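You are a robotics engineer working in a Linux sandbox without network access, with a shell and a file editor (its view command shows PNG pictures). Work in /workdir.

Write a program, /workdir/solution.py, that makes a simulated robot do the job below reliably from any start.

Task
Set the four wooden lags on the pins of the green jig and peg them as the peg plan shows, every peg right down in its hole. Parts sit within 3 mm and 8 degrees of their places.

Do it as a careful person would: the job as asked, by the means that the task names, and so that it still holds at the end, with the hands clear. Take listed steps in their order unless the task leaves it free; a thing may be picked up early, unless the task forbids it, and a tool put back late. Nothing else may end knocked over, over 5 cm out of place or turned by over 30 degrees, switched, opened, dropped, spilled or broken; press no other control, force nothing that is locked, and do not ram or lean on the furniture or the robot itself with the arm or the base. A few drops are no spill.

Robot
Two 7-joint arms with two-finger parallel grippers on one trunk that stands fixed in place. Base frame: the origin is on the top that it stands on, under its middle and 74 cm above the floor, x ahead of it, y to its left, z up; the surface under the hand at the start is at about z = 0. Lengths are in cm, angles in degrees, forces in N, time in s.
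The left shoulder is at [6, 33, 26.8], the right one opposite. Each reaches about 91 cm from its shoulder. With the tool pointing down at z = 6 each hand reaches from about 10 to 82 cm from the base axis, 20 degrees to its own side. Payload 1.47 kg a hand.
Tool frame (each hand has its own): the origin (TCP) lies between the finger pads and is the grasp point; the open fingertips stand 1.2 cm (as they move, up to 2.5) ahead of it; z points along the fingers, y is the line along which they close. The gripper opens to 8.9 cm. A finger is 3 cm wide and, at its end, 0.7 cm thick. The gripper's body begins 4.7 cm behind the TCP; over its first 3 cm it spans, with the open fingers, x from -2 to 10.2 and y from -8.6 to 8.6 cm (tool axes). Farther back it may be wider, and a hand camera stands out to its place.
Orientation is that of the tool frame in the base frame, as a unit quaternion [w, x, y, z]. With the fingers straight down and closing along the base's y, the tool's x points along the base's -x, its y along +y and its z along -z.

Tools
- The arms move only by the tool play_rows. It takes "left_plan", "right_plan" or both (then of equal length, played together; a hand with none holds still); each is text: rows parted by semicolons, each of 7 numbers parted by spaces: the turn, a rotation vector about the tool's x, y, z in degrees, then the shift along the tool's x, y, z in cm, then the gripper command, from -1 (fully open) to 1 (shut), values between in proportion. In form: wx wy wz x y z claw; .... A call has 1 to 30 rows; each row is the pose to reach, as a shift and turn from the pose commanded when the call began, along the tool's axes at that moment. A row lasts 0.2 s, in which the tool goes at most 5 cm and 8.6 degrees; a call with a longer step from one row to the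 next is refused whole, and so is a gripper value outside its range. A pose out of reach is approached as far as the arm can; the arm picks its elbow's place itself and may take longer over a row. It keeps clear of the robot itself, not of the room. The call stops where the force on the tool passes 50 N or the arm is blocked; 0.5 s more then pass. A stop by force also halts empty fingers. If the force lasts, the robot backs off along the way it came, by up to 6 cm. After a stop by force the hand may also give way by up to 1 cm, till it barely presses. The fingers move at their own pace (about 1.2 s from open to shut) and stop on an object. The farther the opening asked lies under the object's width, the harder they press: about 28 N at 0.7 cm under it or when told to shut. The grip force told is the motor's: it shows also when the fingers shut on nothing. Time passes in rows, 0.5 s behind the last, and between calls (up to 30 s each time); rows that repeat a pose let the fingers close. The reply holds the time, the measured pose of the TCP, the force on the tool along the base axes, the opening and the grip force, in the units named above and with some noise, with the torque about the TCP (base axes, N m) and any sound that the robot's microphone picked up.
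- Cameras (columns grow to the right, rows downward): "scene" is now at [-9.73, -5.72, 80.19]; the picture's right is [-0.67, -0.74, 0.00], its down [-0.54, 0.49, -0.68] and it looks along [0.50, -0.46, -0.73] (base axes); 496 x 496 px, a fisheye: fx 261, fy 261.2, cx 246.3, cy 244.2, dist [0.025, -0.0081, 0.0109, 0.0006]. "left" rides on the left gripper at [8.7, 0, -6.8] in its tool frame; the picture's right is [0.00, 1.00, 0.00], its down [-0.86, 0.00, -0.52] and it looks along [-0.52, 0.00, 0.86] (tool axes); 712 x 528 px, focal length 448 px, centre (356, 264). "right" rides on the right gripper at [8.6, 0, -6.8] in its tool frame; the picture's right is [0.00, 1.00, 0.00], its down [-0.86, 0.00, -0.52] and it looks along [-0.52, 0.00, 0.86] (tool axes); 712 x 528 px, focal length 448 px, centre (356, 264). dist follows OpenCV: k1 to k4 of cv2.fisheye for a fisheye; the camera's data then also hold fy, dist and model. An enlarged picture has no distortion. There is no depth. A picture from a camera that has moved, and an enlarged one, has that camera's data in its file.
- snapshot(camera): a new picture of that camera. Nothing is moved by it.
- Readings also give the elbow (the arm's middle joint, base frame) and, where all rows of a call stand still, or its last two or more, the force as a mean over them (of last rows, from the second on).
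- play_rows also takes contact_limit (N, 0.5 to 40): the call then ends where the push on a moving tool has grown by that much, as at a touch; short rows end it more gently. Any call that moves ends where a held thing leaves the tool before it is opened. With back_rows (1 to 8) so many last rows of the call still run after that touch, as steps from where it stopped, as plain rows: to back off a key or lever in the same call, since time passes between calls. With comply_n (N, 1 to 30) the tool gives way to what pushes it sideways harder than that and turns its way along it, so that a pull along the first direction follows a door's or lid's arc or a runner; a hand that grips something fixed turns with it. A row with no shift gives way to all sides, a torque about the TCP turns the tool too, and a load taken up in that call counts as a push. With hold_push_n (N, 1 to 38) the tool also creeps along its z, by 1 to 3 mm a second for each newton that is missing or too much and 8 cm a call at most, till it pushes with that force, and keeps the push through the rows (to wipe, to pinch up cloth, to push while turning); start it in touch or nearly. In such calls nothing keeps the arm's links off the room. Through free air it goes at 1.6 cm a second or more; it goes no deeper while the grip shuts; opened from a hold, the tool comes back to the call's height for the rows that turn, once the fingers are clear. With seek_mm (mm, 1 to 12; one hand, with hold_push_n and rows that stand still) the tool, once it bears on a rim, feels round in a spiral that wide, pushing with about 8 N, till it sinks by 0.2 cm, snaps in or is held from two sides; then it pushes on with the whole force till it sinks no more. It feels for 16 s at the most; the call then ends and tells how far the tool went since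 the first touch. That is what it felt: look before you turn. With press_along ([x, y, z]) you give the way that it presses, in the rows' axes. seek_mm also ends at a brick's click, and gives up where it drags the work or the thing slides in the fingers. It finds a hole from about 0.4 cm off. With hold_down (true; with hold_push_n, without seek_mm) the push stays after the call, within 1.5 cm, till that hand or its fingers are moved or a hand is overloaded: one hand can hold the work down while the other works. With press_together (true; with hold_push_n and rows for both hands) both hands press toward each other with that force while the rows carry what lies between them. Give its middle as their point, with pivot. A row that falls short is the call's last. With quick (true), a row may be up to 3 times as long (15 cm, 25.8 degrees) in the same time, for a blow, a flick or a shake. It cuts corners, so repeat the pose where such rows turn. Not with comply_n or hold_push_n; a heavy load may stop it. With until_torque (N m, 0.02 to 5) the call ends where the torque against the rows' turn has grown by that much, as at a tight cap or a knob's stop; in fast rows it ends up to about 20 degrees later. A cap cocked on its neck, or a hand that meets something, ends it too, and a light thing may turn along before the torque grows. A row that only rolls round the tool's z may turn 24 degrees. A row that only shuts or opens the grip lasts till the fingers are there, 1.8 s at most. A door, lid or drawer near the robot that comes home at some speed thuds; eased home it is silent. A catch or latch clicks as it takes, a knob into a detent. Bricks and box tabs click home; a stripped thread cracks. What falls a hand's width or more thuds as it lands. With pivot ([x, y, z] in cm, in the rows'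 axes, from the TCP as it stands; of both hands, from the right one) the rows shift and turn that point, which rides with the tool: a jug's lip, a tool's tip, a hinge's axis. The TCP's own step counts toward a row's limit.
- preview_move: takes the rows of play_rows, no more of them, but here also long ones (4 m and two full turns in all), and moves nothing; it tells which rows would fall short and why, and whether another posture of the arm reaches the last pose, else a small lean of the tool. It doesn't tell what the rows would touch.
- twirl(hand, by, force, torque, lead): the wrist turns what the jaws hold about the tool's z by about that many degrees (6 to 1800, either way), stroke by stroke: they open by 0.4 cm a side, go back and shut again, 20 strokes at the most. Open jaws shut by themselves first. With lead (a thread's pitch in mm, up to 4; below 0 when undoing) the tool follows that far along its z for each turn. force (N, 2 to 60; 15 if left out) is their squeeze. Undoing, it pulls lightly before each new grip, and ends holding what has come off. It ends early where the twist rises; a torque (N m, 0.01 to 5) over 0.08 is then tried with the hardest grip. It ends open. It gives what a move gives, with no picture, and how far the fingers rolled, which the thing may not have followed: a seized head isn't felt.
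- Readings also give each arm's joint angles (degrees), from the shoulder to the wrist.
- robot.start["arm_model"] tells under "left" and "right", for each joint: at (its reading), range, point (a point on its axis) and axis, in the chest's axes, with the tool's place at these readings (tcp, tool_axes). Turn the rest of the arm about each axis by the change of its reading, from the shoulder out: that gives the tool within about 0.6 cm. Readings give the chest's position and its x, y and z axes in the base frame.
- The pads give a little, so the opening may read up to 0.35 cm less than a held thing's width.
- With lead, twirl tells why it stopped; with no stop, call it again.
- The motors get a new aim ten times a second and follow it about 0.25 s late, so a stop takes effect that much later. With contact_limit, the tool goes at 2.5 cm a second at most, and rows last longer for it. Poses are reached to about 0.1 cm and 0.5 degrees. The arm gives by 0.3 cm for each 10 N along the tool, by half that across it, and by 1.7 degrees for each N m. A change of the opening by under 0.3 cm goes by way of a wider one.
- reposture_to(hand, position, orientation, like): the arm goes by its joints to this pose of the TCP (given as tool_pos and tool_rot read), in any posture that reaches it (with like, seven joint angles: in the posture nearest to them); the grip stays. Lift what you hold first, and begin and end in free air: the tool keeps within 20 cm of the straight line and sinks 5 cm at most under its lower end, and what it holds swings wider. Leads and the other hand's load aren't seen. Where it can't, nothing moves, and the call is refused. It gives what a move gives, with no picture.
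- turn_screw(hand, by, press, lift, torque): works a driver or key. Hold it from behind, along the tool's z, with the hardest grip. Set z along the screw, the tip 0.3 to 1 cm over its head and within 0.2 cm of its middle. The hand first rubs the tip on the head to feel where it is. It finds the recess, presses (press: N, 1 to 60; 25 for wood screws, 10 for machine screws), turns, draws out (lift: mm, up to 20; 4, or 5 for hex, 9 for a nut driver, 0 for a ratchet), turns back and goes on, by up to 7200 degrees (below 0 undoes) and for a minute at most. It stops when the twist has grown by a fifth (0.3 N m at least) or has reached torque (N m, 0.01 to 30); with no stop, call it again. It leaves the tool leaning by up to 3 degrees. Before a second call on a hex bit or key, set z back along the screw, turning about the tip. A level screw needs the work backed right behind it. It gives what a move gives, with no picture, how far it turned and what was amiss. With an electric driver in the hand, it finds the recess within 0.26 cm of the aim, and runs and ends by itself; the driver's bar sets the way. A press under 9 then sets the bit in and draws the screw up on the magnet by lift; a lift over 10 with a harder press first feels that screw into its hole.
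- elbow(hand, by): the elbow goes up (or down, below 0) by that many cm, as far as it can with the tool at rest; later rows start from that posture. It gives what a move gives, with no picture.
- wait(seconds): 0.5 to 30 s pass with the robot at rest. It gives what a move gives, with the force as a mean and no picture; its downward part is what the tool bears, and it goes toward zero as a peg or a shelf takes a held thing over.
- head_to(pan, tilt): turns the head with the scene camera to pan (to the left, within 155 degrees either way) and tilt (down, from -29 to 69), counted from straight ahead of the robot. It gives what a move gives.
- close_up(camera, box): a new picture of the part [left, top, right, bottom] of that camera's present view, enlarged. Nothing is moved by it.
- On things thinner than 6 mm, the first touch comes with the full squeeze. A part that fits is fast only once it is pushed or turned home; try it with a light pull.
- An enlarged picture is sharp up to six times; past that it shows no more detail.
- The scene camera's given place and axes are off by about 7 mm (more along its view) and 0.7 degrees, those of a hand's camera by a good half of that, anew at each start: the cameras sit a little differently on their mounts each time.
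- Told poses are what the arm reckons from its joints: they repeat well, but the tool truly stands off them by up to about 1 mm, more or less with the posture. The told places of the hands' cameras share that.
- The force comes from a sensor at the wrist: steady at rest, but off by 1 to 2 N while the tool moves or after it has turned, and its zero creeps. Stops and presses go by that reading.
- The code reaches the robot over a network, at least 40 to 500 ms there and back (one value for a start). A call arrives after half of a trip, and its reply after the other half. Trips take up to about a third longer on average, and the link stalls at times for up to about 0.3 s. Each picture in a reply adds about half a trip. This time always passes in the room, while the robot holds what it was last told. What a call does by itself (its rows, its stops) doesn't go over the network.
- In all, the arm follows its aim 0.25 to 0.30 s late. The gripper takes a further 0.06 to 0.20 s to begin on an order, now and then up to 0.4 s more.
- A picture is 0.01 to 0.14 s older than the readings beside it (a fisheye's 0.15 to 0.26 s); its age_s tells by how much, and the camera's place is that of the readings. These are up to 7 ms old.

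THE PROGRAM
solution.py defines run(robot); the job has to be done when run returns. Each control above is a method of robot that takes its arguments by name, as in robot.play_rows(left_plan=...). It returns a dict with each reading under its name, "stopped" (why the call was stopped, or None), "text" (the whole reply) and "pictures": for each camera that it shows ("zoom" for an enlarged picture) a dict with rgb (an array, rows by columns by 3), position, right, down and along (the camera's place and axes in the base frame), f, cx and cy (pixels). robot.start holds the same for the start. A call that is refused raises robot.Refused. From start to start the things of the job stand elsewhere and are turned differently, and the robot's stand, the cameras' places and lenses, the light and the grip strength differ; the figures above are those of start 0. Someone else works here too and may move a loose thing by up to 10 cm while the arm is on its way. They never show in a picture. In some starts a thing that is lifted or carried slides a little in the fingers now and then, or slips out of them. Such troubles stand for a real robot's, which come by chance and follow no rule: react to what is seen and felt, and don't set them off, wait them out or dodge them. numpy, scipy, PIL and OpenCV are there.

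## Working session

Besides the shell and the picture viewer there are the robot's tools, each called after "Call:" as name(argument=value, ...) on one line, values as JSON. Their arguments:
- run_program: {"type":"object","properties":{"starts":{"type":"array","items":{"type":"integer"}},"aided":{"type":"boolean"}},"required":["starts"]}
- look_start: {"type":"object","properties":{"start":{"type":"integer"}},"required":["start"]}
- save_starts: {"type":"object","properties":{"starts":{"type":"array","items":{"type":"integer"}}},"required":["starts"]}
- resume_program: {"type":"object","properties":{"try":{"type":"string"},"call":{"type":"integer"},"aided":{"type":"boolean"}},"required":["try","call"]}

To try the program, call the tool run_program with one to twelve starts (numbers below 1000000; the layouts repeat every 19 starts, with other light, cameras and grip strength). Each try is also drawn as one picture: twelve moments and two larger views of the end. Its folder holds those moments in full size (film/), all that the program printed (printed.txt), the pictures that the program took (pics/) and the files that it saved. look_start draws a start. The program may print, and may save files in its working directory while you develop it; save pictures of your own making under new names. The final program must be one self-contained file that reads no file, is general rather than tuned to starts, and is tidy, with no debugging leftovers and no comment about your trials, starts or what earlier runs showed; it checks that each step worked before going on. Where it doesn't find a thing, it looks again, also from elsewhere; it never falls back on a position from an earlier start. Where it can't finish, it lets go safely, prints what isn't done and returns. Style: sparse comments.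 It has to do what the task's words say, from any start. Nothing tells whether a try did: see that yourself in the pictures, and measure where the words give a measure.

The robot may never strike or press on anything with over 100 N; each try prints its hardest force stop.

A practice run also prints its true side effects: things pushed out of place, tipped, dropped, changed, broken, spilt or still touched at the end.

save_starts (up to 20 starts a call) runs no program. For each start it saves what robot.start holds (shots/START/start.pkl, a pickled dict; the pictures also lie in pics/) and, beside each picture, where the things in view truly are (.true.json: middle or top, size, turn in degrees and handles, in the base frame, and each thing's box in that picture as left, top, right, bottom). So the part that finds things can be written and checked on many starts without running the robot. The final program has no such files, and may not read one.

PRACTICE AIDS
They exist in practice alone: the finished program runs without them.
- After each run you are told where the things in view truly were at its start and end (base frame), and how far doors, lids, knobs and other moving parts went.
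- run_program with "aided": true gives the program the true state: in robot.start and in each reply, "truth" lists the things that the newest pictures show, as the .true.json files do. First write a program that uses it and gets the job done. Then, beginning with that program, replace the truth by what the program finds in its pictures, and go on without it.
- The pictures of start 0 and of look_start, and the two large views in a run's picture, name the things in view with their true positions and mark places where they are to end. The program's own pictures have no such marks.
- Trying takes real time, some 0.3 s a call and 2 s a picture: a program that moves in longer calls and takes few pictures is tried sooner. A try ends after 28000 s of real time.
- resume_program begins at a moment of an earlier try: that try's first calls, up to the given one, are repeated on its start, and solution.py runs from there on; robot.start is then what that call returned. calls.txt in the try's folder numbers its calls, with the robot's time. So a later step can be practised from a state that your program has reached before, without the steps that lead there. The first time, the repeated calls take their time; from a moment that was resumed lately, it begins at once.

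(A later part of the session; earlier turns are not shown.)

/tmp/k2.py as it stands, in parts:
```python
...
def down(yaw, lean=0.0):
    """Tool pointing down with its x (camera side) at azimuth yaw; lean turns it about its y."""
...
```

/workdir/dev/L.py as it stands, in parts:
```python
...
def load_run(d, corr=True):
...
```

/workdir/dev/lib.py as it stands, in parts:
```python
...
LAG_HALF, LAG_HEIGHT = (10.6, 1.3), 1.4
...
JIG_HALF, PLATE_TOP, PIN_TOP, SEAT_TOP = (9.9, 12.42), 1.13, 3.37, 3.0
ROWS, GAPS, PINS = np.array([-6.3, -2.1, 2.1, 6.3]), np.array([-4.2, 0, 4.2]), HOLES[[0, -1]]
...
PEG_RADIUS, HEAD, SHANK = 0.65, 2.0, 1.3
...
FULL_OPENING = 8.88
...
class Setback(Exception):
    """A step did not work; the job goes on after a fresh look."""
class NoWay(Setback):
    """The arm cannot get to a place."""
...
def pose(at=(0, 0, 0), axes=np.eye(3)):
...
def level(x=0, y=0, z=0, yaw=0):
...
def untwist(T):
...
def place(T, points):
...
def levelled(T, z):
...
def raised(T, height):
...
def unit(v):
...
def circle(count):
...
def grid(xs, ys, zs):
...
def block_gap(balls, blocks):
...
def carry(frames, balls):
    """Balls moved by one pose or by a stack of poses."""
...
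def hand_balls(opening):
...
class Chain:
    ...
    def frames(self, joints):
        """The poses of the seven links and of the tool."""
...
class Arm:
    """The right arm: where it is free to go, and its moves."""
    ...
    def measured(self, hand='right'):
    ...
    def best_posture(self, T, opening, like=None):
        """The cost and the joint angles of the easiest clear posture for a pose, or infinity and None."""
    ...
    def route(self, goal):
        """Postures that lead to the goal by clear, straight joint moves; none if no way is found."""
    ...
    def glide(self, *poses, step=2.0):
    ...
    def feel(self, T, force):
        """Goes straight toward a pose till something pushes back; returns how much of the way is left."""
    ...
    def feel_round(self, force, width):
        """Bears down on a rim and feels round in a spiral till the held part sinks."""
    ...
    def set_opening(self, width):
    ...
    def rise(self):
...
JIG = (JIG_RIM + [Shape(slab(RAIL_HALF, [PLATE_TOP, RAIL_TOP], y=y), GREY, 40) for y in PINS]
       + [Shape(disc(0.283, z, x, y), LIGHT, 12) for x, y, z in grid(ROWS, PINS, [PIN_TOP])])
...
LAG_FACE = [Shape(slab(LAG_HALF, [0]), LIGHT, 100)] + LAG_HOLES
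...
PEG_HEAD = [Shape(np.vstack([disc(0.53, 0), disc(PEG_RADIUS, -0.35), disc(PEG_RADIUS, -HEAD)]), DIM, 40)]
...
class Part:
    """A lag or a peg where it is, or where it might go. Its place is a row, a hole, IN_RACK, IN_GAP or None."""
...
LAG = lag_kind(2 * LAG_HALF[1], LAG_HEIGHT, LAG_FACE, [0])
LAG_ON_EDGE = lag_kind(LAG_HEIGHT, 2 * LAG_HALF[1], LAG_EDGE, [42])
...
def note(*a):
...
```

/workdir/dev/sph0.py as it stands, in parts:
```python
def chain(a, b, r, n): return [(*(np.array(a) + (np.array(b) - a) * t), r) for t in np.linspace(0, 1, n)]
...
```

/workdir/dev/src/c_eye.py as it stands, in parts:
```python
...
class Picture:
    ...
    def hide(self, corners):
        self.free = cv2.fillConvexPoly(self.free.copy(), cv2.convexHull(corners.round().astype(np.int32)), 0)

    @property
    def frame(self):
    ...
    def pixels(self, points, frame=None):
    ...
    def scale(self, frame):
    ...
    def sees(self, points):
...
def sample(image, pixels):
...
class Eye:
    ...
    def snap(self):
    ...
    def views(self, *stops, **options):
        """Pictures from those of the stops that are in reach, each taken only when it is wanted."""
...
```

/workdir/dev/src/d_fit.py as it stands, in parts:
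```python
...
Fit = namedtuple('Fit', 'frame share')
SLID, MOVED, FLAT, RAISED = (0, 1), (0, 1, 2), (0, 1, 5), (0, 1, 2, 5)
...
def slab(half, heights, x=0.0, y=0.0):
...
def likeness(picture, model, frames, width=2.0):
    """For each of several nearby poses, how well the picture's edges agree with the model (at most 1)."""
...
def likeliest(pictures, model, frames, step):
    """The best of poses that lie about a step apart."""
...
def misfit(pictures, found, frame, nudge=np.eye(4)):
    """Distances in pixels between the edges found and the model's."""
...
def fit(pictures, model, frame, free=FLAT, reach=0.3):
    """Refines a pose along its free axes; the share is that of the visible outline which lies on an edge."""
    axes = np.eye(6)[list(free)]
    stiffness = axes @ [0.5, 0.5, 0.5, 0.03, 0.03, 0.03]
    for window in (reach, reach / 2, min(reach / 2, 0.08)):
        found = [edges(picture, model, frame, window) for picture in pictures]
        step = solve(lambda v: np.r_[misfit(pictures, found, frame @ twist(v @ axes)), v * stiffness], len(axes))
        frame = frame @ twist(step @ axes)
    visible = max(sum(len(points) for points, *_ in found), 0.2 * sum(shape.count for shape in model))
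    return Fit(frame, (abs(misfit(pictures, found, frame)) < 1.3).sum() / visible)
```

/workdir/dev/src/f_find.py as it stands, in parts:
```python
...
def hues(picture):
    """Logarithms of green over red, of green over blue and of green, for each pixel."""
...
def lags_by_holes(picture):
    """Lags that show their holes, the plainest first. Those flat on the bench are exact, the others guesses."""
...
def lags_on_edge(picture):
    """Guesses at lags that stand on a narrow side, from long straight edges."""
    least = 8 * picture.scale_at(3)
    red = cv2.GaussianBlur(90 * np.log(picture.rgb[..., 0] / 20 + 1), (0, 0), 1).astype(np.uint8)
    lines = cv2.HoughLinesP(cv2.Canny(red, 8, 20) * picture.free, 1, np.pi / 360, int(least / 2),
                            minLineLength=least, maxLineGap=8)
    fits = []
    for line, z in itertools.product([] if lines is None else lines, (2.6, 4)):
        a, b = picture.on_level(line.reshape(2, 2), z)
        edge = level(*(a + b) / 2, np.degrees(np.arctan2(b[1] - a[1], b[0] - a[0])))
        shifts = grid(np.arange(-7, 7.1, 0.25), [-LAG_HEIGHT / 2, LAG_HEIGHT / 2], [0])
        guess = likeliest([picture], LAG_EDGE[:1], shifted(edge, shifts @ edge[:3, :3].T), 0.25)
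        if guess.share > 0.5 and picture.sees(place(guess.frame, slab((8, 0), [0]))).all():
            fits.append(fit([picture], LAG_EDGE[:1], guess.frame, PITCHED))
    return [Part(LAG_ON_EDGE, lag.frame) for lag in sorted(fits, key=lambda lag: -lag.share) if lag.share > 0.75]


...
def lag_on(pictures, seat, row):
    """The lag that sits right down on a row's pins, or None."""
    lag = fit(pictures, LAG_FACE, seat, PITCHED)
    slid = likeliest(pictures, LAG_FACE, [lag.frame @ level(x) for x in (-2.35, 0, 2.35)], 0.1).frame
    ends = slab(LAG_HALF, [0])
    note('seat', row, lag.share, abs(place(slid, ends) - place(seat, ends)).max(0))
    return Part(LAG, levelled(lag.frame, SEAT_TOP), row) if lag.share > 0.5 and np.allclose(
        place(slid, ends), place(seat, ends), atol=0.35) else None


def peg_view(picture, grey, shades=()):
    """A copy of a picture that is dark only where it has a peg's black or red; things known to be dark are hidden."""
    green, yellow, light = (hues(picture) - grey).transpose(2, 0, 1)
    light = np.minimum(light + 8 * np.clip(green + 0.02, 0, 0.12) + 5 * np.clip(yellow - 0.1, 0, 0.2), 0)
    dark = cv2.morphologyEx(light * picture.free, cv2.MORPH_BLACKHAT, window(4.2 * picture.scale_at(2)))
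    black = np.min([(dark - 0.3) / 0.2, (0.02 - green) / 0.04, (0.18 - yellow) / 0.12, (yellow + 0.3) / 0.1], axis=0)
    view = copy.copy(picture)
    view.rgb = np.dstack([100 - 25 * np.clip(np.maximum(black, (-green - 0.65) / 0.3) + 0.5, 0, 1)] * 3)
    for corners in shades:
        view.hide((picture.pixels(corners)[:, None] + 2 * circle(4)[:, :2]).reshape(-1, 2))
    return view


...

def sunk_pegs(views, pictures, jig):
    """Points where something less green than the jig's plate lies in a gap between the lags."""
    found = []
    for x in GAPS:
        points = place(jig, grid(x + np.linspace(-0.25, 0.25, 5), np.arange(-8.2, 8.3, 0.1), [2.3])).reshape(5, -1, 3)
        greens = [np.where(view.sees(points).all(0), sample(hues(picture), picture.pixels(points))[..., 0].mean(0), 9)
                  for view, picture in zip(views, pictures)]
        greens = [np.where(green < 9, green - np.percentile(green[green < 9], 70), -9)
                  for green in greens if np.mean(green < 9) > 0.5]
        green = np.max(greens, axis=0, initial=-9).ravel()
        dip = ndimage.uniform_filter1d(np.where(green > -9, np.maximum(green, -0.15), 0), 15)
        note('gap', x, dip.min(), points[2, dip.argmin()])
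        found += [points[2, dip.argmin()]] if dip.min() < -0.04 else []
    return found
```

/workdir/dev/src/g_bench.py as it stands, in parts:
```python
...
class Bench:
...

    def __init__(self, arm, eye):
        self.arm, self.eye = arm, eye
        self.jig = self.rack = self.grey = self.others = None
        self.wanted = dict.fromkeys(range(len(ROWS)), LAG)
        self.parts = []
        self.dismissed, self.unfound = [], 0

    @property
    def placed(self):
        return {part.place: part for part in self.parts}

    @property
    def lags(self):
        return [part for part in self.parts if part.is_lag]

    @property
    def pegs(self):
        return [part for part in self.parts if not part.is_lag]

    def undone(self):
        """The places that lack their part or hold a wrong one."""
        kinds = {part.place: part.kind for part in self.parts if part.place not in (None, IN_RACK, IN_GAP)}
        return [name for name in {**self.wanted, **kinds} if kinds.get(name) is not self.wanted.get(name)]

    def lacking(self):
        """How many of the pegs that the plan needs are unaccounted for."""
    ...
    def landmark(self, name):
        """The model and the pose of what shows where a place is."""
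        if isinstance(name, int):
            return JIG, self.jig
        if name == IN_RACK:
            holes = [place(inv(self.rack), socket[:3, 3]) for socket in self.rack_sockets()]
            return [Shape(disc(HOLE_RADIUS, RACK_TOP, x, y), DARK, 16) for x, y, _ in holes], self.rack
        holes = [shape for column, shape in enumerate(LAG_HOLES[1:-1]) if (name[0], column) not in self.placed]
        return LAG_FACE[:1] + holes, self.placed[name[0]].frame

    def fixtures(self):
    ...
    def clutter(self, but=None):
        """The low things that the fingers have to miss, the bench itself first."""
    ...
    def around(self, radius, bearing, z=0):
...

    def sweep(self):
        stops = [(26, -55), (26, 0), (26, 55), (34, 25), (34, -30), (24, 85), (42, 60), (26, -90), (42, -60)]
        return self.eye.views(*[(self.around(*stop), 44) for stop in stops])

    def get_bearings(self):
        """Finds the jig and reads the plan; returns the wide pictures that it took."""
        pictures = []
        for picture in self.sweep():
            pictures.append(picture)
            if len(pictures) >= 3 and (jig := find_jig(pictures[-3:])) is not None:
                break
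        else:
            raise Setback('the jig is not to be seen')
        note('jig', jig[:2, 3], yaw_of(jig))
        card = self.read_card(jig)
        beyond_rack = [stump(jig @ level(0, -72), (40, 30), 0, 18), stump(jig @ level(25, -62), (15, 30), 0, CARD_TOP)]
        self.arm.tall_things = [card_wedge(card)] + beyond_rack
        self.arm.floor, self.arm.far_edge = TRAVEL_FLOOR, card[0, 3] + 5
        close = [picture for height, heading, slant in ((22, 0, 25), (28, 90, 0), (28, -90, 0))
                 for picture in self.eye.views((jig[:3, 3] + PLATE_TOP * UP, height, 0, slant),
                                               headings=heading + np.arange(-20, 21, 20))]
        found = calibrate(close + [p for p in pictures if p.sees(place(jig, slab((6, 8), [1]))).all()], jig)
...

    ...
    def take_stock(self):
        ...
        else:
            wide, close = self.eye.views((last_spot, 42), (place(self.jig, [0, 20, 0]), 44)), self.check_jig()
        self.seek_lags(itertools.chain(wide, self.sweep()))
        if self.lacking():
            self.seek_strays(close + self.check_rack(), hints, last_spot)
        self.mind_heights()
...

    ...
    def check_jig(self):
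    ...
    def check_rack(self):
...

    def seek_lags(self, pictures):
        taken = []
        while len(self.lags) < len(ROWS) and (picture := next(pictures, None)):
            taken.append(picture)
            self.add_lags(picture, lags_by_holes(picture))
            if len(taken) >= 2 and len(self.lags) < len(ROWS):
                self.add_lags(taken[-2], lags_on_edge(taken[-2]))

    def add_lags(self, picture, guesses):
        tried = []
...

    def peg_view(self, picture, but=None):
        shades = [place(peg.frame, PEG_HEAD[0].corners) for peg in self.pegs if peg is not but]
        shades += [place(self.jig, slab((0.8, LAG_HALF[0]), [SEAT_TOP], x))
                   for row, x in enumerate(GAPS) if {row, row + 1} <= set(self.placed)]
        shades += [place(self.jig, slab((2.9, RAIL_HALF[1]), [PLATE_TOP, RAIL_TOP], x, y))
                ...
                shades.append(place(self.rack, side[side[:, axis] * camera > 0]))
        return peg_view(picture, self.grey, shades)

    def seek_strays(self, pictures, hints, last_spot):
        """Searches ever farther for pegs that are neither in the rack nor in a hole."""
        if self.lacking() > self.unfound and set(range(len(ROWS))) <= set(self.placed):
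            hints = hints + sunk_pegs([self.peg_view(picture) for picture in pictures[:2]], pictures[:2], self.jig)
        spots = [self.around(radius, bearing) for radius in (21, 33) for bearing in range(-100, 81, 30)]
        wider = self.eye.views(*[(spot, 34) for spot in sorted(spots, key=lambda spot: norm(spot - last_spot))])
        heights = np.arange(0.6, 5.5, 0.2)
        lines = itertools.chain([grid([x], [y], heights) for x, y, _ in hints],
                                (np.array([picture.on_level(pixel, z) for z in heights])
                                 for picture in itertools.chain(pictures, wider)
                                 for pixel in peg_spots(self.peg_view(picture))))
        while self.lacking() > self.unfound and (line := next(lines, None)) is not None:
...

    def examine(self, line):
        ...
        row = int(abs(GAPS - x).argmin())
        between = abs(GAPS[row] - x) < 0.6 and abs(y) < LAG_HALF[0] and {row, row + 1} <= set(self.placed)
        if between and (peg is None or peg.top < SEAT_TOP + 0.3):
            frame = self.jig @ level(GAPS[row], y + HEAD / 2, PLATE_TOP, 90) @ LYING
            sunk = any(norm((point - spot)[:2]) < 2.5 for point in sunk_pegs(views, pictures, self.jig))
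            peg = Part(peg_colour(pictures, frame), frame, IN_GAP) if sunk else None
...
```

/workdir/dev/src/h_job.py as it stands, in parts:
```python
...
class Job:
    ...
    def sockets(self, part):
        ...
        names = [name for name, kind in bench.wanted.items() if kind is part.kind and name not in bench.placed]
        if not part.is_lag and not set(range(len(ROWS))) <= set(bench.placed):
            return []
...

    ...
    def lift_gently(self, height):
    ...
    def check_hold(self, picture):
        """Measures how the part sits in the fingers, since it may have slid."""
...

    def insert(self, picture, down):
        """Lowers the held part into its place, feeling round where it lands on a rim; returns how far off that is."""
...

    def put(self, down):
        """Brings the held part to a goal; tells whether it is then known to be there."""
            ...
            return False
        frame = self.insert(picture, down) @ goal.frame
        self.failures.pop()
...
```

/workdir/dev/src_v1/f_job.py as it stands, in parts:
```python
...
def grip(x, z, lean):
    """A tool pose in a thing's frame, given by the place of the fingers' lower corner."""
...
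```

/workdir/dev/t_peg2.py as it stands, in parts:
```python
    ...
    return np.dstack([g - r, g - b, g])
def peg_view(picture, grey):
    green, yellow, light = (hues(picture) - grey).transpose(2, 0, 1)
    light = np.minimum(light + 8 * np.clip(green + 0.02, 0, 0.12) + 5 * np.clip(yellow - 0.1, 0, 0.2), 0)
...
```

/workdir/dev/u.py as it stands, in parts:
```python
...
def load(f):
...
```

View /workdir/v/a.png

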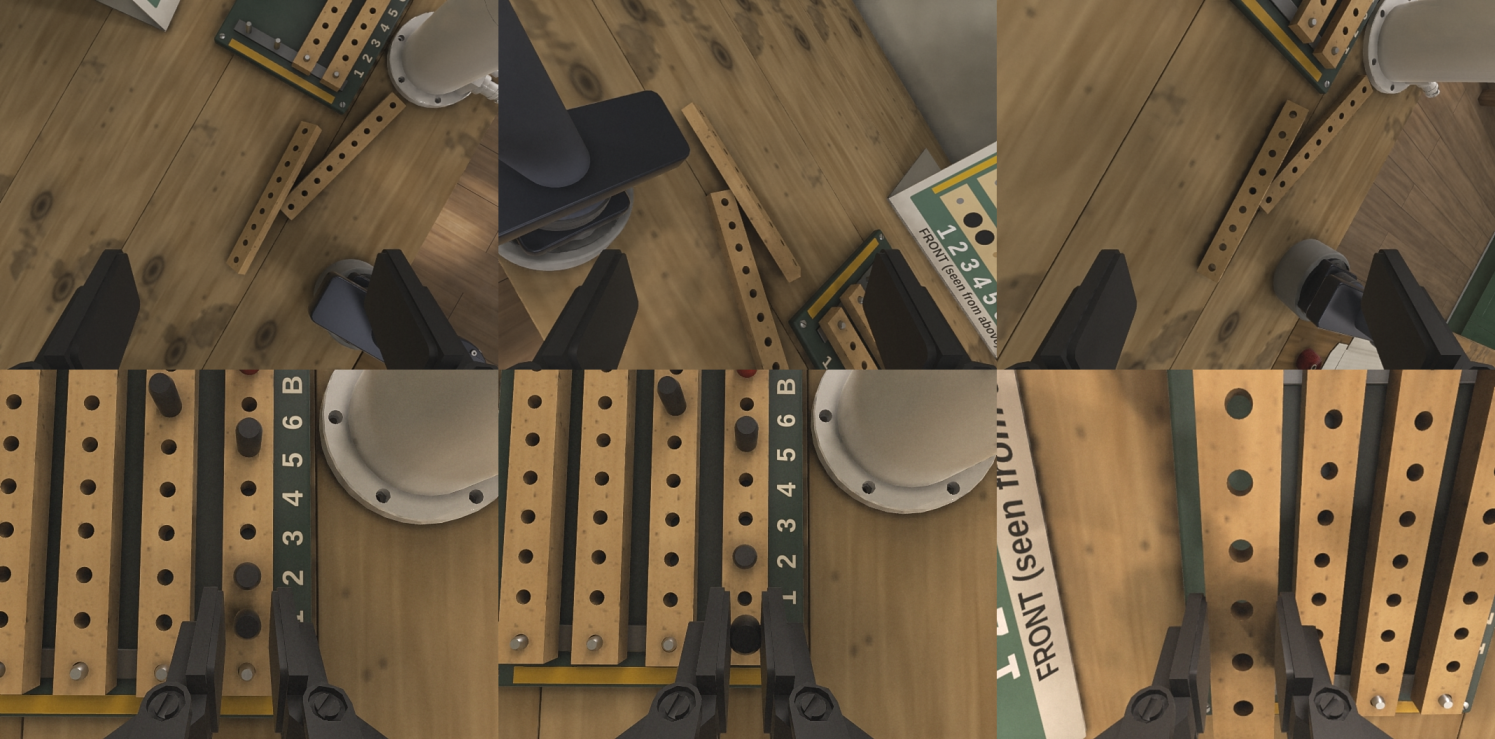

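```bash
cd /workdir && python3 - <<'E'
p='dev/src/d_fit.py'; s=open(p).read()
s=s.replace('''    return Fit(frame, (abs(misfit(pictures, found, frame)) < 1.3).sum() / visible)''','''    tolerance = max(1.3, 0.07 * pictures[0].scale(frame))
    return Fit(frame, (abs(misfit(pictures, found, frame)) < tolerance).sum() / visible)''')
open(p,'w').write(s)
p='dev/src/f_find.py'; s=open(p).read()
a=s.index("    slid = likeliest("); b=s.index("def peg_view(")
s=s[:a]+'''    back, here, ahead = sum(likeness(p, LAG_FACE, [lag.frame @ level(x) for x in (-2.35, 0, 2.35)]) for p in pictures)
    off = abs(place(lag.frame, LAG.balls[:, :3]) - place(seat, LAG.balls[:, :3])).max()
    note('seat', row, lag.share, off, here - max(back, ahead))
    seated = lag.share > 0.5 and off < 0.35 and here > max(back, ahead) - 0.1
    return Part(LAG, levelled(lag.frame, SEAT_TOP), row) if seated else None


'''+s[b:]
s=s.replace('''def peg_view(picture, grey, shades=()):
    """A copy of a picture that is dark only where it has a peg's black or red; things known to be dark are hidden."""''','''def peg_view(picture, grey):
    """A copy of a picture that is dark only where it has a peg's black or red, judged against a grey."""''')
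s=s.replace('''    for corners in shades:
        view.hide((picture.pixels(corners)[:, None] + 2 * circle(4)[:, :2]).reshape(-1, 2))
''','')
s=s.replace('''    return [Part(LAG_ON_EDGE, lag.frame) for lag in sorted(fits, key=lambda lag: -lag.share) if lag.share > 0.75]''','''    return [Part(LAG_ON_EDGE, lag.frame) for lag in sorted(fits, key=lambda lag: -lag.share)
            if lag.share > 0.75 and 1 < lag.frame[2, 3] < 7]''')
a=s.index("def sunk_pegs(")
s=s[:a]+'''def sunk_pegs(pictures, jig):
    """Points in the gaps between the lags that every picture shows less green than the jig's plate."""
    found = []
    for x in GAPS:
        points = place(jig, grid(x + np.linspace(-0.25, 0.25, 5), np.arange(-8.2, 8.3, 0.1), [2.3])).reshape(5, -1, 3)
        greenest = np.full(points.shape[1], np.nan)
        for picture in pictures:
            green, shown = sample(hues(picture), picture.pixels(points))[..., 0].mean(0), picture.sees(points).all(0)
            if shown.mean() > 0.5:
                greenest = np.fmax(greenest, np.where(shown, green - np.percentile(green[shown], 70), np.nan))
        dip = ndimage.uniform_filter1d(np.nan_to_num(greenest).clip(-0.15), 15)
        note('gap', x, dip.min(), points[2, dip.argmin()])
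        if dip.min() < -0.04:
            found.append(points[2, dip.argmin()])
    return found
'''
open(p,'w').write(s)
p='dev/src/c_eye.py'; s=open(p).read()
s=s.replace('''        self.free = cv2.fillConvexPoly(self.free.copy(), cv2.convexHull(corners.round().astype(np.int32)), 0)
''','''        cv2.fillConvexPoly(self.free, cv2.convexHull(corners.round().astype(np.int32)), 0)

    def without(self, things):
        """A copy in which convex things, each given by its corners, are marked off too."""
        other = copy.copy(self)
        other.free = self.free.copy()
        for corners in things:
            other.hide(np.vstack([self.pixels(corners) + 2 * way[:2] for way in circle(4)]))
        return other
''')
open(p,'w').write(s)
p='dev/src/g_bench.py'; s=open(p).read()
s=s.replace('''    def peg_view(self, picture, but=None):
        shades = [place(peg.frame, PEG_HEAD[0].corners) for peg in self.pegs if peg is not but]
        shades += [place(self.jig, slab((0.8, LAG_HALF[0]), [SEAT_TOP], x))
                   for row''','''    def without_pegs(self, picture, but=None):
        return picture.without(place(peg.frame, PEG_HEAD[0].corners) for peg in self.pegs if peg is not but)

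    def sunk_pegs(self, pictures):
        return sunk_pegs([self.without_pegs(picture) for picture in pictures], self.jig) if self.all_seated else []

    def peg_view(self, picture, but=None):
        """Leaves out what is known to look dark: other pegs, the gaps between lags, the rails and the rack's sides."""
        shades = [place(self.jig, slab((0.8, LAG_HALF[0]), [SEAT_TOP], x))
                  for row''')
s=s.replace("return peg_view(picture, self.grey, shades)","return self.without_pegs(peg_view(picture, self.grey), but).without(shades)")
s=s.replace('''        if self.lacking() > self.unfound and set(range(len(ROWS))) <= set(self.placed):
            hints = hints + sunk_pegs([self.peg_view(picture) for picture in pictures[:2]], pictures[:2], self.jig)
''','')
s=s.replace("self.seek_strays(close + self.check_rack(), hints, last_spot)","self.seek_strays(close + self.check_rack(), hints + self.sunk_pegs(close), last_spot)")
s=s.replace("sunk_pegs(views, pictures, self.jig))","self.sunk_pegs(pictures))").replace("abs(y) < LAG_HALF[0] and {row, row + 1} <= set(self.placed)","abs(y) < LAG_HALF[0] and self.all_seated")
s=s.replace('''    def undone(self):''','''    @property
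    def all_seated(self):
        return all(row in self.placed for row in range(len(ROWS)))

    def undone(self):''')
a=s.index("    def sweep(self)"); b=s.index("    def get_bearings")
s=s[:a]+'''    def sweep(self, near=None, height=44):
        """Views from above all round the arm; those near a point first, if one is given."""
        stops = [(26, -55), (26, 0), (26, 55), (36, 30), (34, -30), (22, 85), (38, 60), (22, -95), (36, -75), (20, 30),
                 (20, -28), (36, 0), (48, 42)]
        spots = sorted((self.around(*stop) for stop in stops), key=lambda spot: near is None or norm(spot - near))
        return self.eye.views(*[(spot, height) for spot in spots])

'''+s[b:]
s=s.replace('''            wide, close = self.eye.views((last_spot, 42), (place(self.jig, [0, 20, 0]), 44)), self.check_jig()
        self.seek_lags(itertools.chain(wide, self.sweep()))''','''            wide, close = self.eye.views((last_spot, 42), (place(self.jig, [0, 14, 0]), 44)), self.check_jig()
        self.seek_lags(itertools.chain(wide, self.sweep(place(self.jig, [3, 26, 0]))))''')
a=s.index("    def seek_lags("); b=s.index("    def add_lags(")
s=s[:a]+'''    def seek_lags(self, pictures):
        taken = []
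        while len(self.lags) < len(ROWS) and (picture := next(pictures, None)):
            taken.append(picture)
            self.add_lags(picture, lags_by_holes(picture))
            for picture in taken if len(taken) == 4 else taken[4:][-1:]:
                self.add_lags(picture, lags_on_edge(picture))

'''+s[b:]
s=s.replace('''        spots = [self.around(radius, bearing) for radius in (21, 33) for bearing in range(-100, 81, 30)]
        wider = self.eye.views(*[(spot, 34) for spot in sorted(spots, key=lambda spot: norm(spot - last_spot))])
''','''        channel = place(self.jig, [0, -JIG_HALF[1] - 1, 0])
        pictures = itertools.chain(pictures, self.eye.views((channel, 34)), self.sweep(last_spot, 34))
''').replace("for picture in itertools.chain(pictures, wider)\n                                 for pixel","for picture in pictures for pixel")
s=s.replace('''"""The model and the pose of what shows where a place is."""''','''"""The model, the pose and the free axes of what shows where a place is."""''').replace("return JIG, self.jig\n","return JIG, self.jig, FLAT\n").replace("for x, y, _ in holes], self.rack\n","for x, y, _ in holes], self.rack, SLID\n").replace("self.placed[name[0]].frame\n","self.placed[name[0]].frame, FLAT\n")
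open(p,'w').write(s)
p='dev/src/h_job.py'; s=open(p).read()
s=s.replace("not set(range(len(ROWS))) <= set(bench.placed)","not bench.all_seated")
a=s.index("    def insert("); b=s.index("    def put(")
s=s[:a]+'''    def line_up(self, picture, down, clearance):
        """Brings the held part just over its place, as the picture shows both; returns how far off that place is."""
        arm, (model, mark, free) = self.arm, self.bench.landmark(down.part.place)
        self.check_hold(picture)
        seen = fit([picture], model, mark, free, 0.25)
        note('mark', seen.share, untwist(inv(mark) @ seen.frame)[[0, 1, 5]])
        error = seen.frame @ inv(mark) if seen.share > 0.3 else np.eye(4)
        tool = error @ down.frame @ self.grip.hold
        if (arm.best_posture(tool, arm.opening, arm.joints)[1] is None
                or block_gap(carry(tool, hand_balls(arm.opening)), self.bench.clutter()) < -0.1):
            raise NoWay(f'the {self.held.kind.name} sits too far askew in the fingers')
        arm.glide(raised(tool, max(arm.aim[2, 3] - tool[2, 3], clearance)), raised(tool, clearance))
        return error

    def insert(self, picture, down):
        """Lowers the held part into its place, feeling round where it lands on a rim; returns where that place is."""
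        arm = self.arm
        clearance, slack = (2.3, 0.25) if self.held.is_lag else (SHANK + 0.6, 0.6 - self.grip.short / 2)
        for _ in range(3):
            error = self.line_up(picture, down, clearance)
            if self.held.is_lag:
                error = self.line_up(self.eye.snap(), down, clearance)
            tool = error @ down.frame @ self.grip.hold
            arm.feel(raised(tool, -0.8), 6)
            note('down', arm.measured()[2, 3] - tool[2, 3], arm.reading['right_wrist_force'])
            for tries_left in (2, 1, 0):
                if arm.measured()[2, 3] - tool[2, 3] < slack:
                    return error @ down.part.frame
                if tries_left:
                    arm.feel_round(14, 0.4)
                    note('seek', arm.measured()[:3, 3] - tool[:3, 3], arm.reading['stopped'])
            self.lift_gently(1)
            arm.rise()
            picture = self.eye.snap()
        raise Setback(f'the {self.held.kind.name} does not go into its place')

'''+s[b:]
s=s.replace("frame = self.insert(picture, down) @ goal.frame","frame = self.insert(picture, down)")
open(p,'w').write(s)
E
cat > dev/p_inject.py <<'E'
# dev only: lets go of carried parts at random, to practise the recovery
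_travel, _INJ = Arm.travel, {}


def _travel_inj(self, goal):
    if not _INJ:
        _INJ.update(rng=np.random.default_rng(int(self.robot.start['pictures']['right']['rgb'].sum()) + SEED), lag=N_LAG, peg=N_PEG)
    rng, what = _INJ['rng'], 'lag' if len(self.load) > 10 else 'peg'
    if len(self.load) and _INJ[what] and rng.random() < P_DROP[what]:
        _INJ[what] -= 1
        path = [self.joints] + self.route(goal)
        f = rng.uniform(*SPAN) * (len(path) - 1)
        k = min(int(f), len(path) - 2)
        at = lambda u: path[k] + min(u, 1) * (path[k + 1] - path[k])
        _travel(self, at(f - k))
        T = self.chain.frames(at(f - k + 0.2))[-1]
        step = T[:3, 3] - self.aim[:3, 3]
        T = pose(unit(step) * min(norm(step), 3)) @ self.aim
        note('INJECT', what, self.aim[:3, 3])
        self.load = self.load[:0]
        self.claw = 1 - 2 * (self.opening + 0.8) / FULL_OPENING
        self.glide(T, step=0.8)
        self.set_opening(0)
        raise Setback('the part slipped out of the fingers')
    _travel(self, goal)


Arm.travel = _travel_inj
E
cat > dev/inj.sh <<'E'
#!/bin/bash
# inj.sh N_LAG N_PEG SEED [lo hi]
echo "N_LAG, N_PEG, SEED, SPAN, P_DROP = $1, $2, $3, (${4:-0.05}, ${5:-0.9}), dict(lag=0.5, peg=0.25)" > /tmp/injcfg.py
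python3 /workdir/dev/build.py /tmp/injcfg.py /workdir/dev/p_inject.py
E
chmod +x dev/inj.sh; bash dev/inj.sh 2 3 0
cat > /tmp/y.py <<'E'
import sys,re; sys.path.insert(0,'dev')
from L import *
lib.VERBOSE=True
for s,jy in ((13,-33),(15,-43),(17,-33)):
    R=load_run(f'014_start{s}')
    ks=[int(re.search(r'p(\d+)\]',l)[1]) for l in open(f'runs/014_start{s}/notes.txt') if 'pegview' in l]
    print(s)
    sunk_pegs([R.P[ks[0]]],level(23,jy)); sunk_pegs([R.P[k] for k in ks[-4:]],level(23,jy))
R=load_run('015_start9'); sunk_pegs([R.P[35],R.P[36]],level(23,-33))
E
python3 /tmp/y.py
```

```text
1816 lines
13
gap -4.2 -0.01597525874773661 [ 18.8 -34.8   2.3]
gap 0.0 -0.04647437458237012 [ 23.  -32.8   2.3]
gap 4.2 -0.010197348644336064 [ 27.2 -35.7   2.3]
gap -4.2 -0.0038589206834634144 [ 18.8 -33.2   2.3]
gap 0.0 -0.01996943453947703 [ 23.  -32.8   2.3]
gap 4.2 -0.006871645152568817 [ 27.2 -27.5   2.3]
15
gap -4.2 -0.018453061332305273 [ 18.8 -44.1   2.3]
gap 0.0 -0.04609866067767143 [ 23.  -37.8   2.3]
gap 4.2 -0.03928762053449949 [ 27.2 -39.1   2.3]
gap -4.2 -0.004204567211369674 [ 18.8 -40.6   2.3]
gap 0.0 -0.053469085196654005 [ 23.  -36.8   2.3]
gap 4.2 -0.03951547592878342 [ 27.2 -39.2   2.3]
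17
gap -4.2 -0.051299546658992765 [ 18.8 -37.8   2.3]
gap 0.0 -0.014608969787756602 [ 23.  -33.2   2.3]
gap 4.2 -0.06329797506332398 [ 27.2 -32.8   2.3]
gap -4.2 -0.05240972911318143 [ 18.8 -37.4   2.3]
gap 0.0 -0.005486763020356496 [ 23.  -24.8   2.3]
gap 4.2 -0.06314421271284422 [ 27.2 -32.9   2.3]
gap -4.2 -0.005889578287800153 [ 18.8 -38.8   2.3]
gap 0.0 -0.011598915234208107 [ 23.  -25.8   2.3]
gap 4.2 -0.020952962959806126 [ 27.2 -25.5   2.3]
```

Call:
run_program(starts=[0,1,5,2], aided=true)

```text
start 0: the program ran to its end; ended at 761 s after 520 calls; force stops 0; side effects: none; picture: runs/016_start0/film.png
truly, at the start (base frame, cm): dobby lag middle [8.2, -15.8, 0.7], turned -84.0 degrees; black peg middle [13.0, -60.5, 2.2], turned -90.0 degrees; black peg middle [13.0, -64.5, 2.2], turned -90.0 degrees; black peg middle [13.0, -68.5, 2.2], turned -90.0 degrees; red peg middle [29.0, -64.5, 2.2], turned -90.0 degrees; dobby lag middle [18.1, -14.0, 0.7], turned -93.0 degrees; black peg middle [17.0, -60.5, 2.2], turned -90.0 degrees; black peg middle [17.0, -64.5, 2.2], turned -90.0 degrees; black peg middle [17.0, -68.5, 2.2], turned -90.0 degrees; dobby lag middle [25.7, -18.2, 0.7], turned -91.0 degrees; black peg middle [21.0, -60.5, 2.2], turned -90.0 degrees; black peg middle [21.0, -64.5, 2.2], turned -90.0 degrees; black peg middle [21.0, -68.5, 2.2], turned -90.0 degrees; dobby lag middle [33.9, -24.4, 0.7], turned -72.0 degrees; black peg middle [25.0, -60.5, 2.2], turned -90.0 degrees; black peg middle [25.0, -64.5, 2.2], turned -90.0 degrees
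truly, at the end (base frame, cm): dobby lag middle [29.3, -43.1, 2.3], turned -90.0 degrees; black peg middle [20.9, -38.4, 3.4], turned -60.0 degrees; black peg middle [25.2, -43.0, 3.4], turned -10.0 degrees; black peg middle [29.3, -47.7, 3.4], turned -50.0 degrees; red peg middle [16.7, -50.0, 3.4], turned -148.0 degrees; dobby lag middle [25.1, -43.1, 2.3], turned -90.0 degrees; black peg middle [20.9, -40.7, 3.4], turned -51.0 degrees; black peg middle [20.9, -47.6, 3.4], turned -80.0 degrees; black peg middle [29.3, -43.1, 3.4], turned -50.0 degrees; dobby lag middle [20.9, -43.0, 2.3], turned 90.0 degrees; black peg middle [16.7, -38.5, 3.4], turned 0.0 degrees; black peg middle [16.7, -45.4, 3.4], turned -60.0 degrees; black peg middle [29.3, -36.2, 3.4], turned -30.0 degrees; dobby lag middle [16.7, -43.1, 2.3], turned 90.0 degrees; black peg middle [16.7, -36.2, 3.4], turned -110.0 degrees; black peg middle [25.1, -40.7, 3.4], turned 79.0 degrees
truly, parts that move: mailer right front ear turns from 90 (shut) to 0 (open) degrees: -0 at the start, -0 to -0 on the way, -0 at the end; mailer inner wall turns from 90 (shut) to 0 (open) degrees: 0 at the start, 0 to 0 on the way, 0 at the end; mailer right side turns from 90 (shut) to 0 (open) degrees: 0 at the start, 0 to 0 on the way, 0 at the end; mailer wall top turns from 90 (shut) to 0 (open) degrees: -0 at the start, -0 to -0 on the way, -0 at the end; mailer front wall turns from 90 (shut) to 0 (open) degrees: -0 at the start, -0 to -0 on the way, -0 at the end
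Setback: the part slipped out of the fingers; looking again.
Setback: the part slipped out of the fingers; looking again.
Setback: the part slipped out of the fingers; looking again.
Setback: the hand cannot get over the place; looking again.
Setback: the part slipped out of the fingers; looking again.
Setback: the part slipped out of the fingers; looking again.
All lags are on their pins and pegged as the plan shows.

start 1: the program ran to its end; ended at 4171 s after 2521 calls; force stops 0; side effects: none; picture: runs/016_start1/film.png
truly, at the start (base frame, cm): dobby lag middle [11.2, -11.0, 0.7], turned -98.0 degrees; black peg middle [13.0, -50.5, 2.2], turned -90.0 degrees; black peg middle [13.0, -54.5, 2.2], turned -90.0 degrees; black peg middle [13.0, -58.5, 2.2], turned -90.0 degrees; red peg middle [29.0, -54.5, 2.2], turned -90.0 degrees; dobby lag middle [18.9, -6.2, 0.7], turned -87.0 degrees; black peg middle [17.0, -50.5, 2.2], turned -90.0 degrees; black peg middle [17.0, -54.5, 2.2], turned -90.0 degrees; black peg middle [17.0, -58.5, 2.2], turned -90.0 degrees; dobby lag middle [24.6, -4.2, 0.7], turned -89.0 degrees; black peg middle [21.0, -50.5, 2.2], turned -90.0 degrees; black peg middle [21.0, -54.5, 2.2], turned -90.0 degrees; black peg middle [21.0, -58.5, 2.2], turned -90.0 degrees; dobby lag middle [30.5, -5.8, 0.7], turned -94.0 degrees; black peg middle [25.0, -50.5, 2.2], turned -90.0 degrees; black peg middle [25.0, -54.5, 2.2], turned -90.0 degrees
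truly, at the end (base frame, cm): dobby lag middle [29.3, -33.1, 2.3], turned -90.0 degrees; red peg middle [18.7, -39.8, 1.8], turned 178.0 degrees; dobby lag middle [25.1, -33.0, 2.3], turned -90.0 degrees; black peg middle [16.7, -26.0, 3.4], turned -33.0 degrees; black peg middle [25.2, -33.0, 3.4], turned -50.0 degrees; dobby lag middle [20.9, -33.0, 2.3], turned -90.0 degrees; black peg middle [16.7, -35.3, 3.4], turned -140.0 degrees; black peg middle [21.0, -30.7, 3.4], turned -141.0 degrees; black peg middle [25.2, -35.3, 3.4], turned 0.0 degrees; dobby lag middle [16.7, -33.0, 2.3], turned -90.0 degrees; black peg middle [16.7, -28.3, 3.4], turned -81.0 degrees; black peg middle [25.2, -30.7, 3.4], turned -41.0 degrees; peg plan middle [49.1, -34.5, 13.3], turned -100.0 degrees; large gear wheel middle [22.0, -68.5, 2.3], turned -90.0 degrees
truly, parts that move: mailer right side turns from 90 (shut) to 0 (open) degrees: 0 at the start, 0 to 0 on the way, 0 at the end; mailer right back ear turns from 90 (shut) to 0 (open) degrees: 0 at the start, 0 to 0 on the way, 0 at the end; mailer back wall turns from 90 (shut) to 0 (open) degrees: -0 at the start, -0 to -0 on the way, -0 at the end; mailer right front ear turns from 90 (shut) to 0 (open) degrees: -0 at the start, -0 to -0 on the way, -0 at the end; mailer right lid wing turns from 90 (shut) to 0 (open) degrees: 0 at the start, 0 to 0 on the way, 0 at the end; mailer lid turns from 90 (shut) to 0 (open) degrees: -0 at the start, -0 to -0 on the way, -0 at the end; mailer left lid wing turns from 90 (shut) to 0 (open) degrees: 0 at the start, 0 to 0 on the way, 0 at the end; mailer lid flap turns from 90 (shut) to 0 (open) degrees: 0 at the start, 0 to 0 on the way, 0 at the end
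Setback: the part slipped out of the fingers; looking again.
Setback: the part slipped out of the fingers; looking again.
Setback: the part slipped out of the fingers; looking again.
Setback: the part slipped out of the fingers; looking again.
Setback: the part slipped out of the fingers; looking again.
Setback: the part slipped out of the fingers; looking again.
Setback: the hand cannot get over the place; looking again.
Setback: the hand cannot get over the place; looking again.
Setback: no viewpoint is in reach; looking again.
Not done: hole 7 of lag 1
Not done: hole 2 of lag 2
Not done: hole 6 of lag 2
Not done: hole 1 of lag 4

start 5: the program ran to its end; ended at 609 s after 387 calls; force stops 0; side effects: none; picture: runs/016_start5/film.png
truly, at the start (base frame, cm): dobby lag middle [8.1, -14.2, 0.7], turned -83.0 degrees; black peg middle [13.0, -55.5, 2.2], turned -90.0 degrees; black peg middle [13.0, -59.5, 2.2], turned -90.0 degrees; black peg middle [13.0, -63.5, 2.2], turned -90.0 degrees; red peg middle [29.0, -59.5, 2.2], turned -90.0 degrees; dobby lag middle [17.3, -10.3, 0.7], turned -90.0 degrees; black peg middle [17.0, -55.5, 2.2], turned -90.0 degrees; black peg middle [17.0, -59.5, 2.2], turned -90.0 degrees; black peg middle [17.0, -63.5, 2.2], turned -90.0 degrees; dobby lag middle [23.2, -11.2, 0.7], turned -90.0 degrees; black peg middle [21.0, -55.5, 2.2], turned -90.0 degrees; black peg middle [21.0, -59.5, 2.2], turned -90.0 degrees; black peg middle [21.0, -63.5, 2.2], turned -90.0 degrees; dobby lag middle [34.4, -10.2, 0.7], turned -96.0 degrees; black peg middle [25.0, -55.5, 2.2], turned -90.0 degrees; black peg middle [25.0, -59.5, 2.2], turned -90.0 degrees
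truly, at the end (base frame, cm): dobby lag middle [29.3, -38.0, 2.3], turned -90.0 degrees; black peg middle [16.7, -40.3, 3.4], turned -30.0 degrees; black peg middle [25.1, -37.9, 3.4], turned 0.0 degrees; black peg middle [29.3, -42.6, 3.4], turned -30.0 degrees; red peg middle [16.8, -44.9, 3.4], turned -92.0 degrees; dobby lag middle [25.1, -38.0, 2.3], turned 90.0 degrees; black peg middle [20.9, -33.4, 3.4], turned 166.0 degrees; black peg middle [25.1, -35.7, 3.4], turned -30.0 degrees; black peg middle [29.3, -37.9, 3.4], turned -70.0 degrees; dobby lag middle [20.9, -38.0, 2.3], turned -90.0 degrees; black peg middle [16.7, -31.1, 3.4], turned -80.0 degrees; black peg middle [20.9, -42.6, 3.4], turned -50.0 degrees; black peg middle [25.1, -40.3, 3.4], turned -20.0 degrees; dobby lag middle [16.7, -38.0, 2.3], turned -90.0 degrees; black peg middle [16.7, -33.4, 3.4], turned -160.0 degrees; black peg middle [20.9, -35.7, 3.4], turned -30.0 degrees
truly, parts that move: mailer right side turns from 90 (shut) to 0 (open) degrees: 0 at the start, 0 to 0 on the way, 0 at the end
Setback: the part slipped out of the fingers; looking again.
Setback: the part slipped out of the fingers; looking again.
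Setback: the part slipped out of the fingers; looking again.
Setback: the part slipped out of the fingers; looking again.
All lags are on their pins and pegged as the plan shows.

start 2: the program ran to its end; ended at 2561 s after 1399 calls; force stops 0; side effects: none; picture: runs/016_start2/film.png
truly, at the start (base frame, cm): dobby lag middle [8.0, -5.2, 0.7], turned -94.0 degrees; black peg middle [13.0, -45.5, 2.2], turned -90.0 degrees; black peg middle [13.0, -49.5, 2.2], turned -90.0 degrees; black peg middle [13.0, -53.5, 2.2], turned -90.0 degrees; red peg middle [29.0, -49.5, 2.2], turned -90.0 degrees; dobby lag middle [18.1, -0.2, 0.7], turned -95.0 degrees; black peg middle [17.0, -45.5, 2.2], turned -90.0 degrees; black peg middle [17.0, -49.5, 2.2], turned -90.0 degrees; black peg middle [17.0, -53.5, 2.2], turned -90.0 degrees; dobby lag middle [23.9, -2.4, 0.7], turned -89.0 degrees; black peg middle [21.0, -45.5, 2.2], turned -90.0 degrees; black peg middle [21.0, -49.5, 2.2], turned -90.0 degrees; black peg middle [21.0, -53.5, 2.2], turned -90.0 degrees; dobby lag middle [29.5, 2.5, 0.7], turned -89.0 degrees; black peg middle [25.0, -45.5, 2.2], turned -90.0 degrees; black peg middle [25.0, -49.5, 2.2], turned -90.0 degrees
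truly, at the end (base frame, cm): dobby lag middle [29.3, -28.0, 2.3], turned -90.0 degrees; black peg middle [28.6, -42.0, 0.7], turned 69.0 degrees; red peg middle [18.8, -31.4, 1.9], turned -175.0 degrees; dobby lag middle [25.1, -28.0, 2.3], turned -90.0 degrees; black peg middle [17.1, -53.5, 2.2], turned -100.0 degrees; dobby lag middle [27.4, 4.2, 0.7], turned -60.0 degrees; black peg middle [13.0, -49.5, 2.2], turned -122.0 degrees; dobby lag middle [16.7, -27.9, 2.3], turned -90.0 degrees; black peg middle [13.1, -53.5, 2.2], turned -140.0 degrees; large gear wheel middle [22.0, -63.5, 2.3], turned -90.0 degrees; crank handle middle [12.0, -64.1, 2.7], turned -90.0 degrees; peg plan middle [49.1, -23.1, 13.3], turned -95.0 degrees; leaflet middle [43.9, -83.0, 13.3], turned -90.0 degrees
truly, parts that move: mailer right front ear turns from 90 (shut) to 0 (open) degrees: -0 at the start, -0 to -0 on the way, -0 at the end; mailer right side turns from 90 (shut) to 0 (open) degrees: 0 at the start, 0 to 0 on the way, 0 at the end; mailer inner wall turns from 90 (shut) to 0 (open) degrees: 0 at the start, 0 to 0 on the way, 0 at the end; mailer wall top turns from 90 (shut) to 0 (open) degrees: -0 at the start, -0 to -0 on the way, -0 at the end; mailer front wall turns from 90 (shut) to 0 (open) degrees: -0 at the start, -0 to -0 on the way, -0 at the end; mailer right back ear turns from 90 (shut) to 0 (open) degrees: 0 at the start, 0 to 0 on the way, 0 at the end; mailer back wall turns from 90 (shut) to 0 (open) degrees: -0 at the start, -0 to -0 on the way, -0 at the end; mailer left front ear turns from 90 (shut) to 0 (open) degrees: -0 at the start, -0 to -0 on the way, -0 at the end
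 the part slipped out of the fingers; looking again.
Setback: the part slipped out of the fingers; looking again.
Setback: the peg rack is not to be seen; looking again.
Setback: the peg rack is not to be seen; looking again.
Setback: the peg rack is not to be seen; looking again.
Setback: the peg rack is not to be seen; looking again.
Setback: the peg rack is not to be seen; looking again.
Setback: the peg rack is not to be seen; looking again.
Setback: the peg rack is not to be seen; looking again.
Setback: the peg rack is not to be seen; looking again.
Setback: the peg rack is not to be seen; looking again.
Setback: the peg rack is not to be seen; looking again.
Setback: the peg rack is not to be seen; looking again.
Setback: the peg rack is not to be seen; looking again.
Setback: the peg rack is not to be seen; looking again.
Setback: the peg rack is not to be seen; looking again.
Setback: the peg rack is not to be seen; looking again.
Setback: the peg rack is not to be seen; looking again.
Setback: the peg rack is not to be seen; looking again.
Setback: the peg rack is not to be seen; looking again.
Setback: the peg rack is not to be seen; looking again.
Setback: the peg rack is not to be seen; looking again.
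Setback: the peg rack is not to be seen; looking again.
Setback: the peg rack is not to be seen; looking again.
Setback: the peg rack is not to be seen; looking again.
Setback: the peg rack is not to be seen; looking again.
Setback: the peg rack is not to be seen; looking again.
Setback: the peg rack is not to be seen; looking again.
Setback: the peg rack is not to be seen; looking again.
Setback: the peg rack is not to be seen; looking again.
Setback: the peg rack is not to be seen; looking again.
Setback: the peg rack is not to be seen; looking again.
Setback: the peg rack is not to be seen; looking again.
Setback: the peg rack is not to be seen; looking again.
Setback: the peg rack is not to be seen; looking again.
Setback: the peg rack is not to be seen; looking again.
Setback: the peg rack is not to be seen; looking again.
Setback: the peg rack is not to be seen; looking again.
Setback: the peg rack is not to be seen; looking again.
Setback: the peg rack is not to be seen; looking again.
Setback: the peg rack is not to be seen; looking again.
Setback: the peg rack is not to be seen; looking again.
Not done: lag 2
Not done: hole 7 of lag 1
Not done: hole 2 of lag 2
Not done: hole 3 of lag 2
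Not done: hole 6 of lag 2
Not done: hole 1 of lag 4
```

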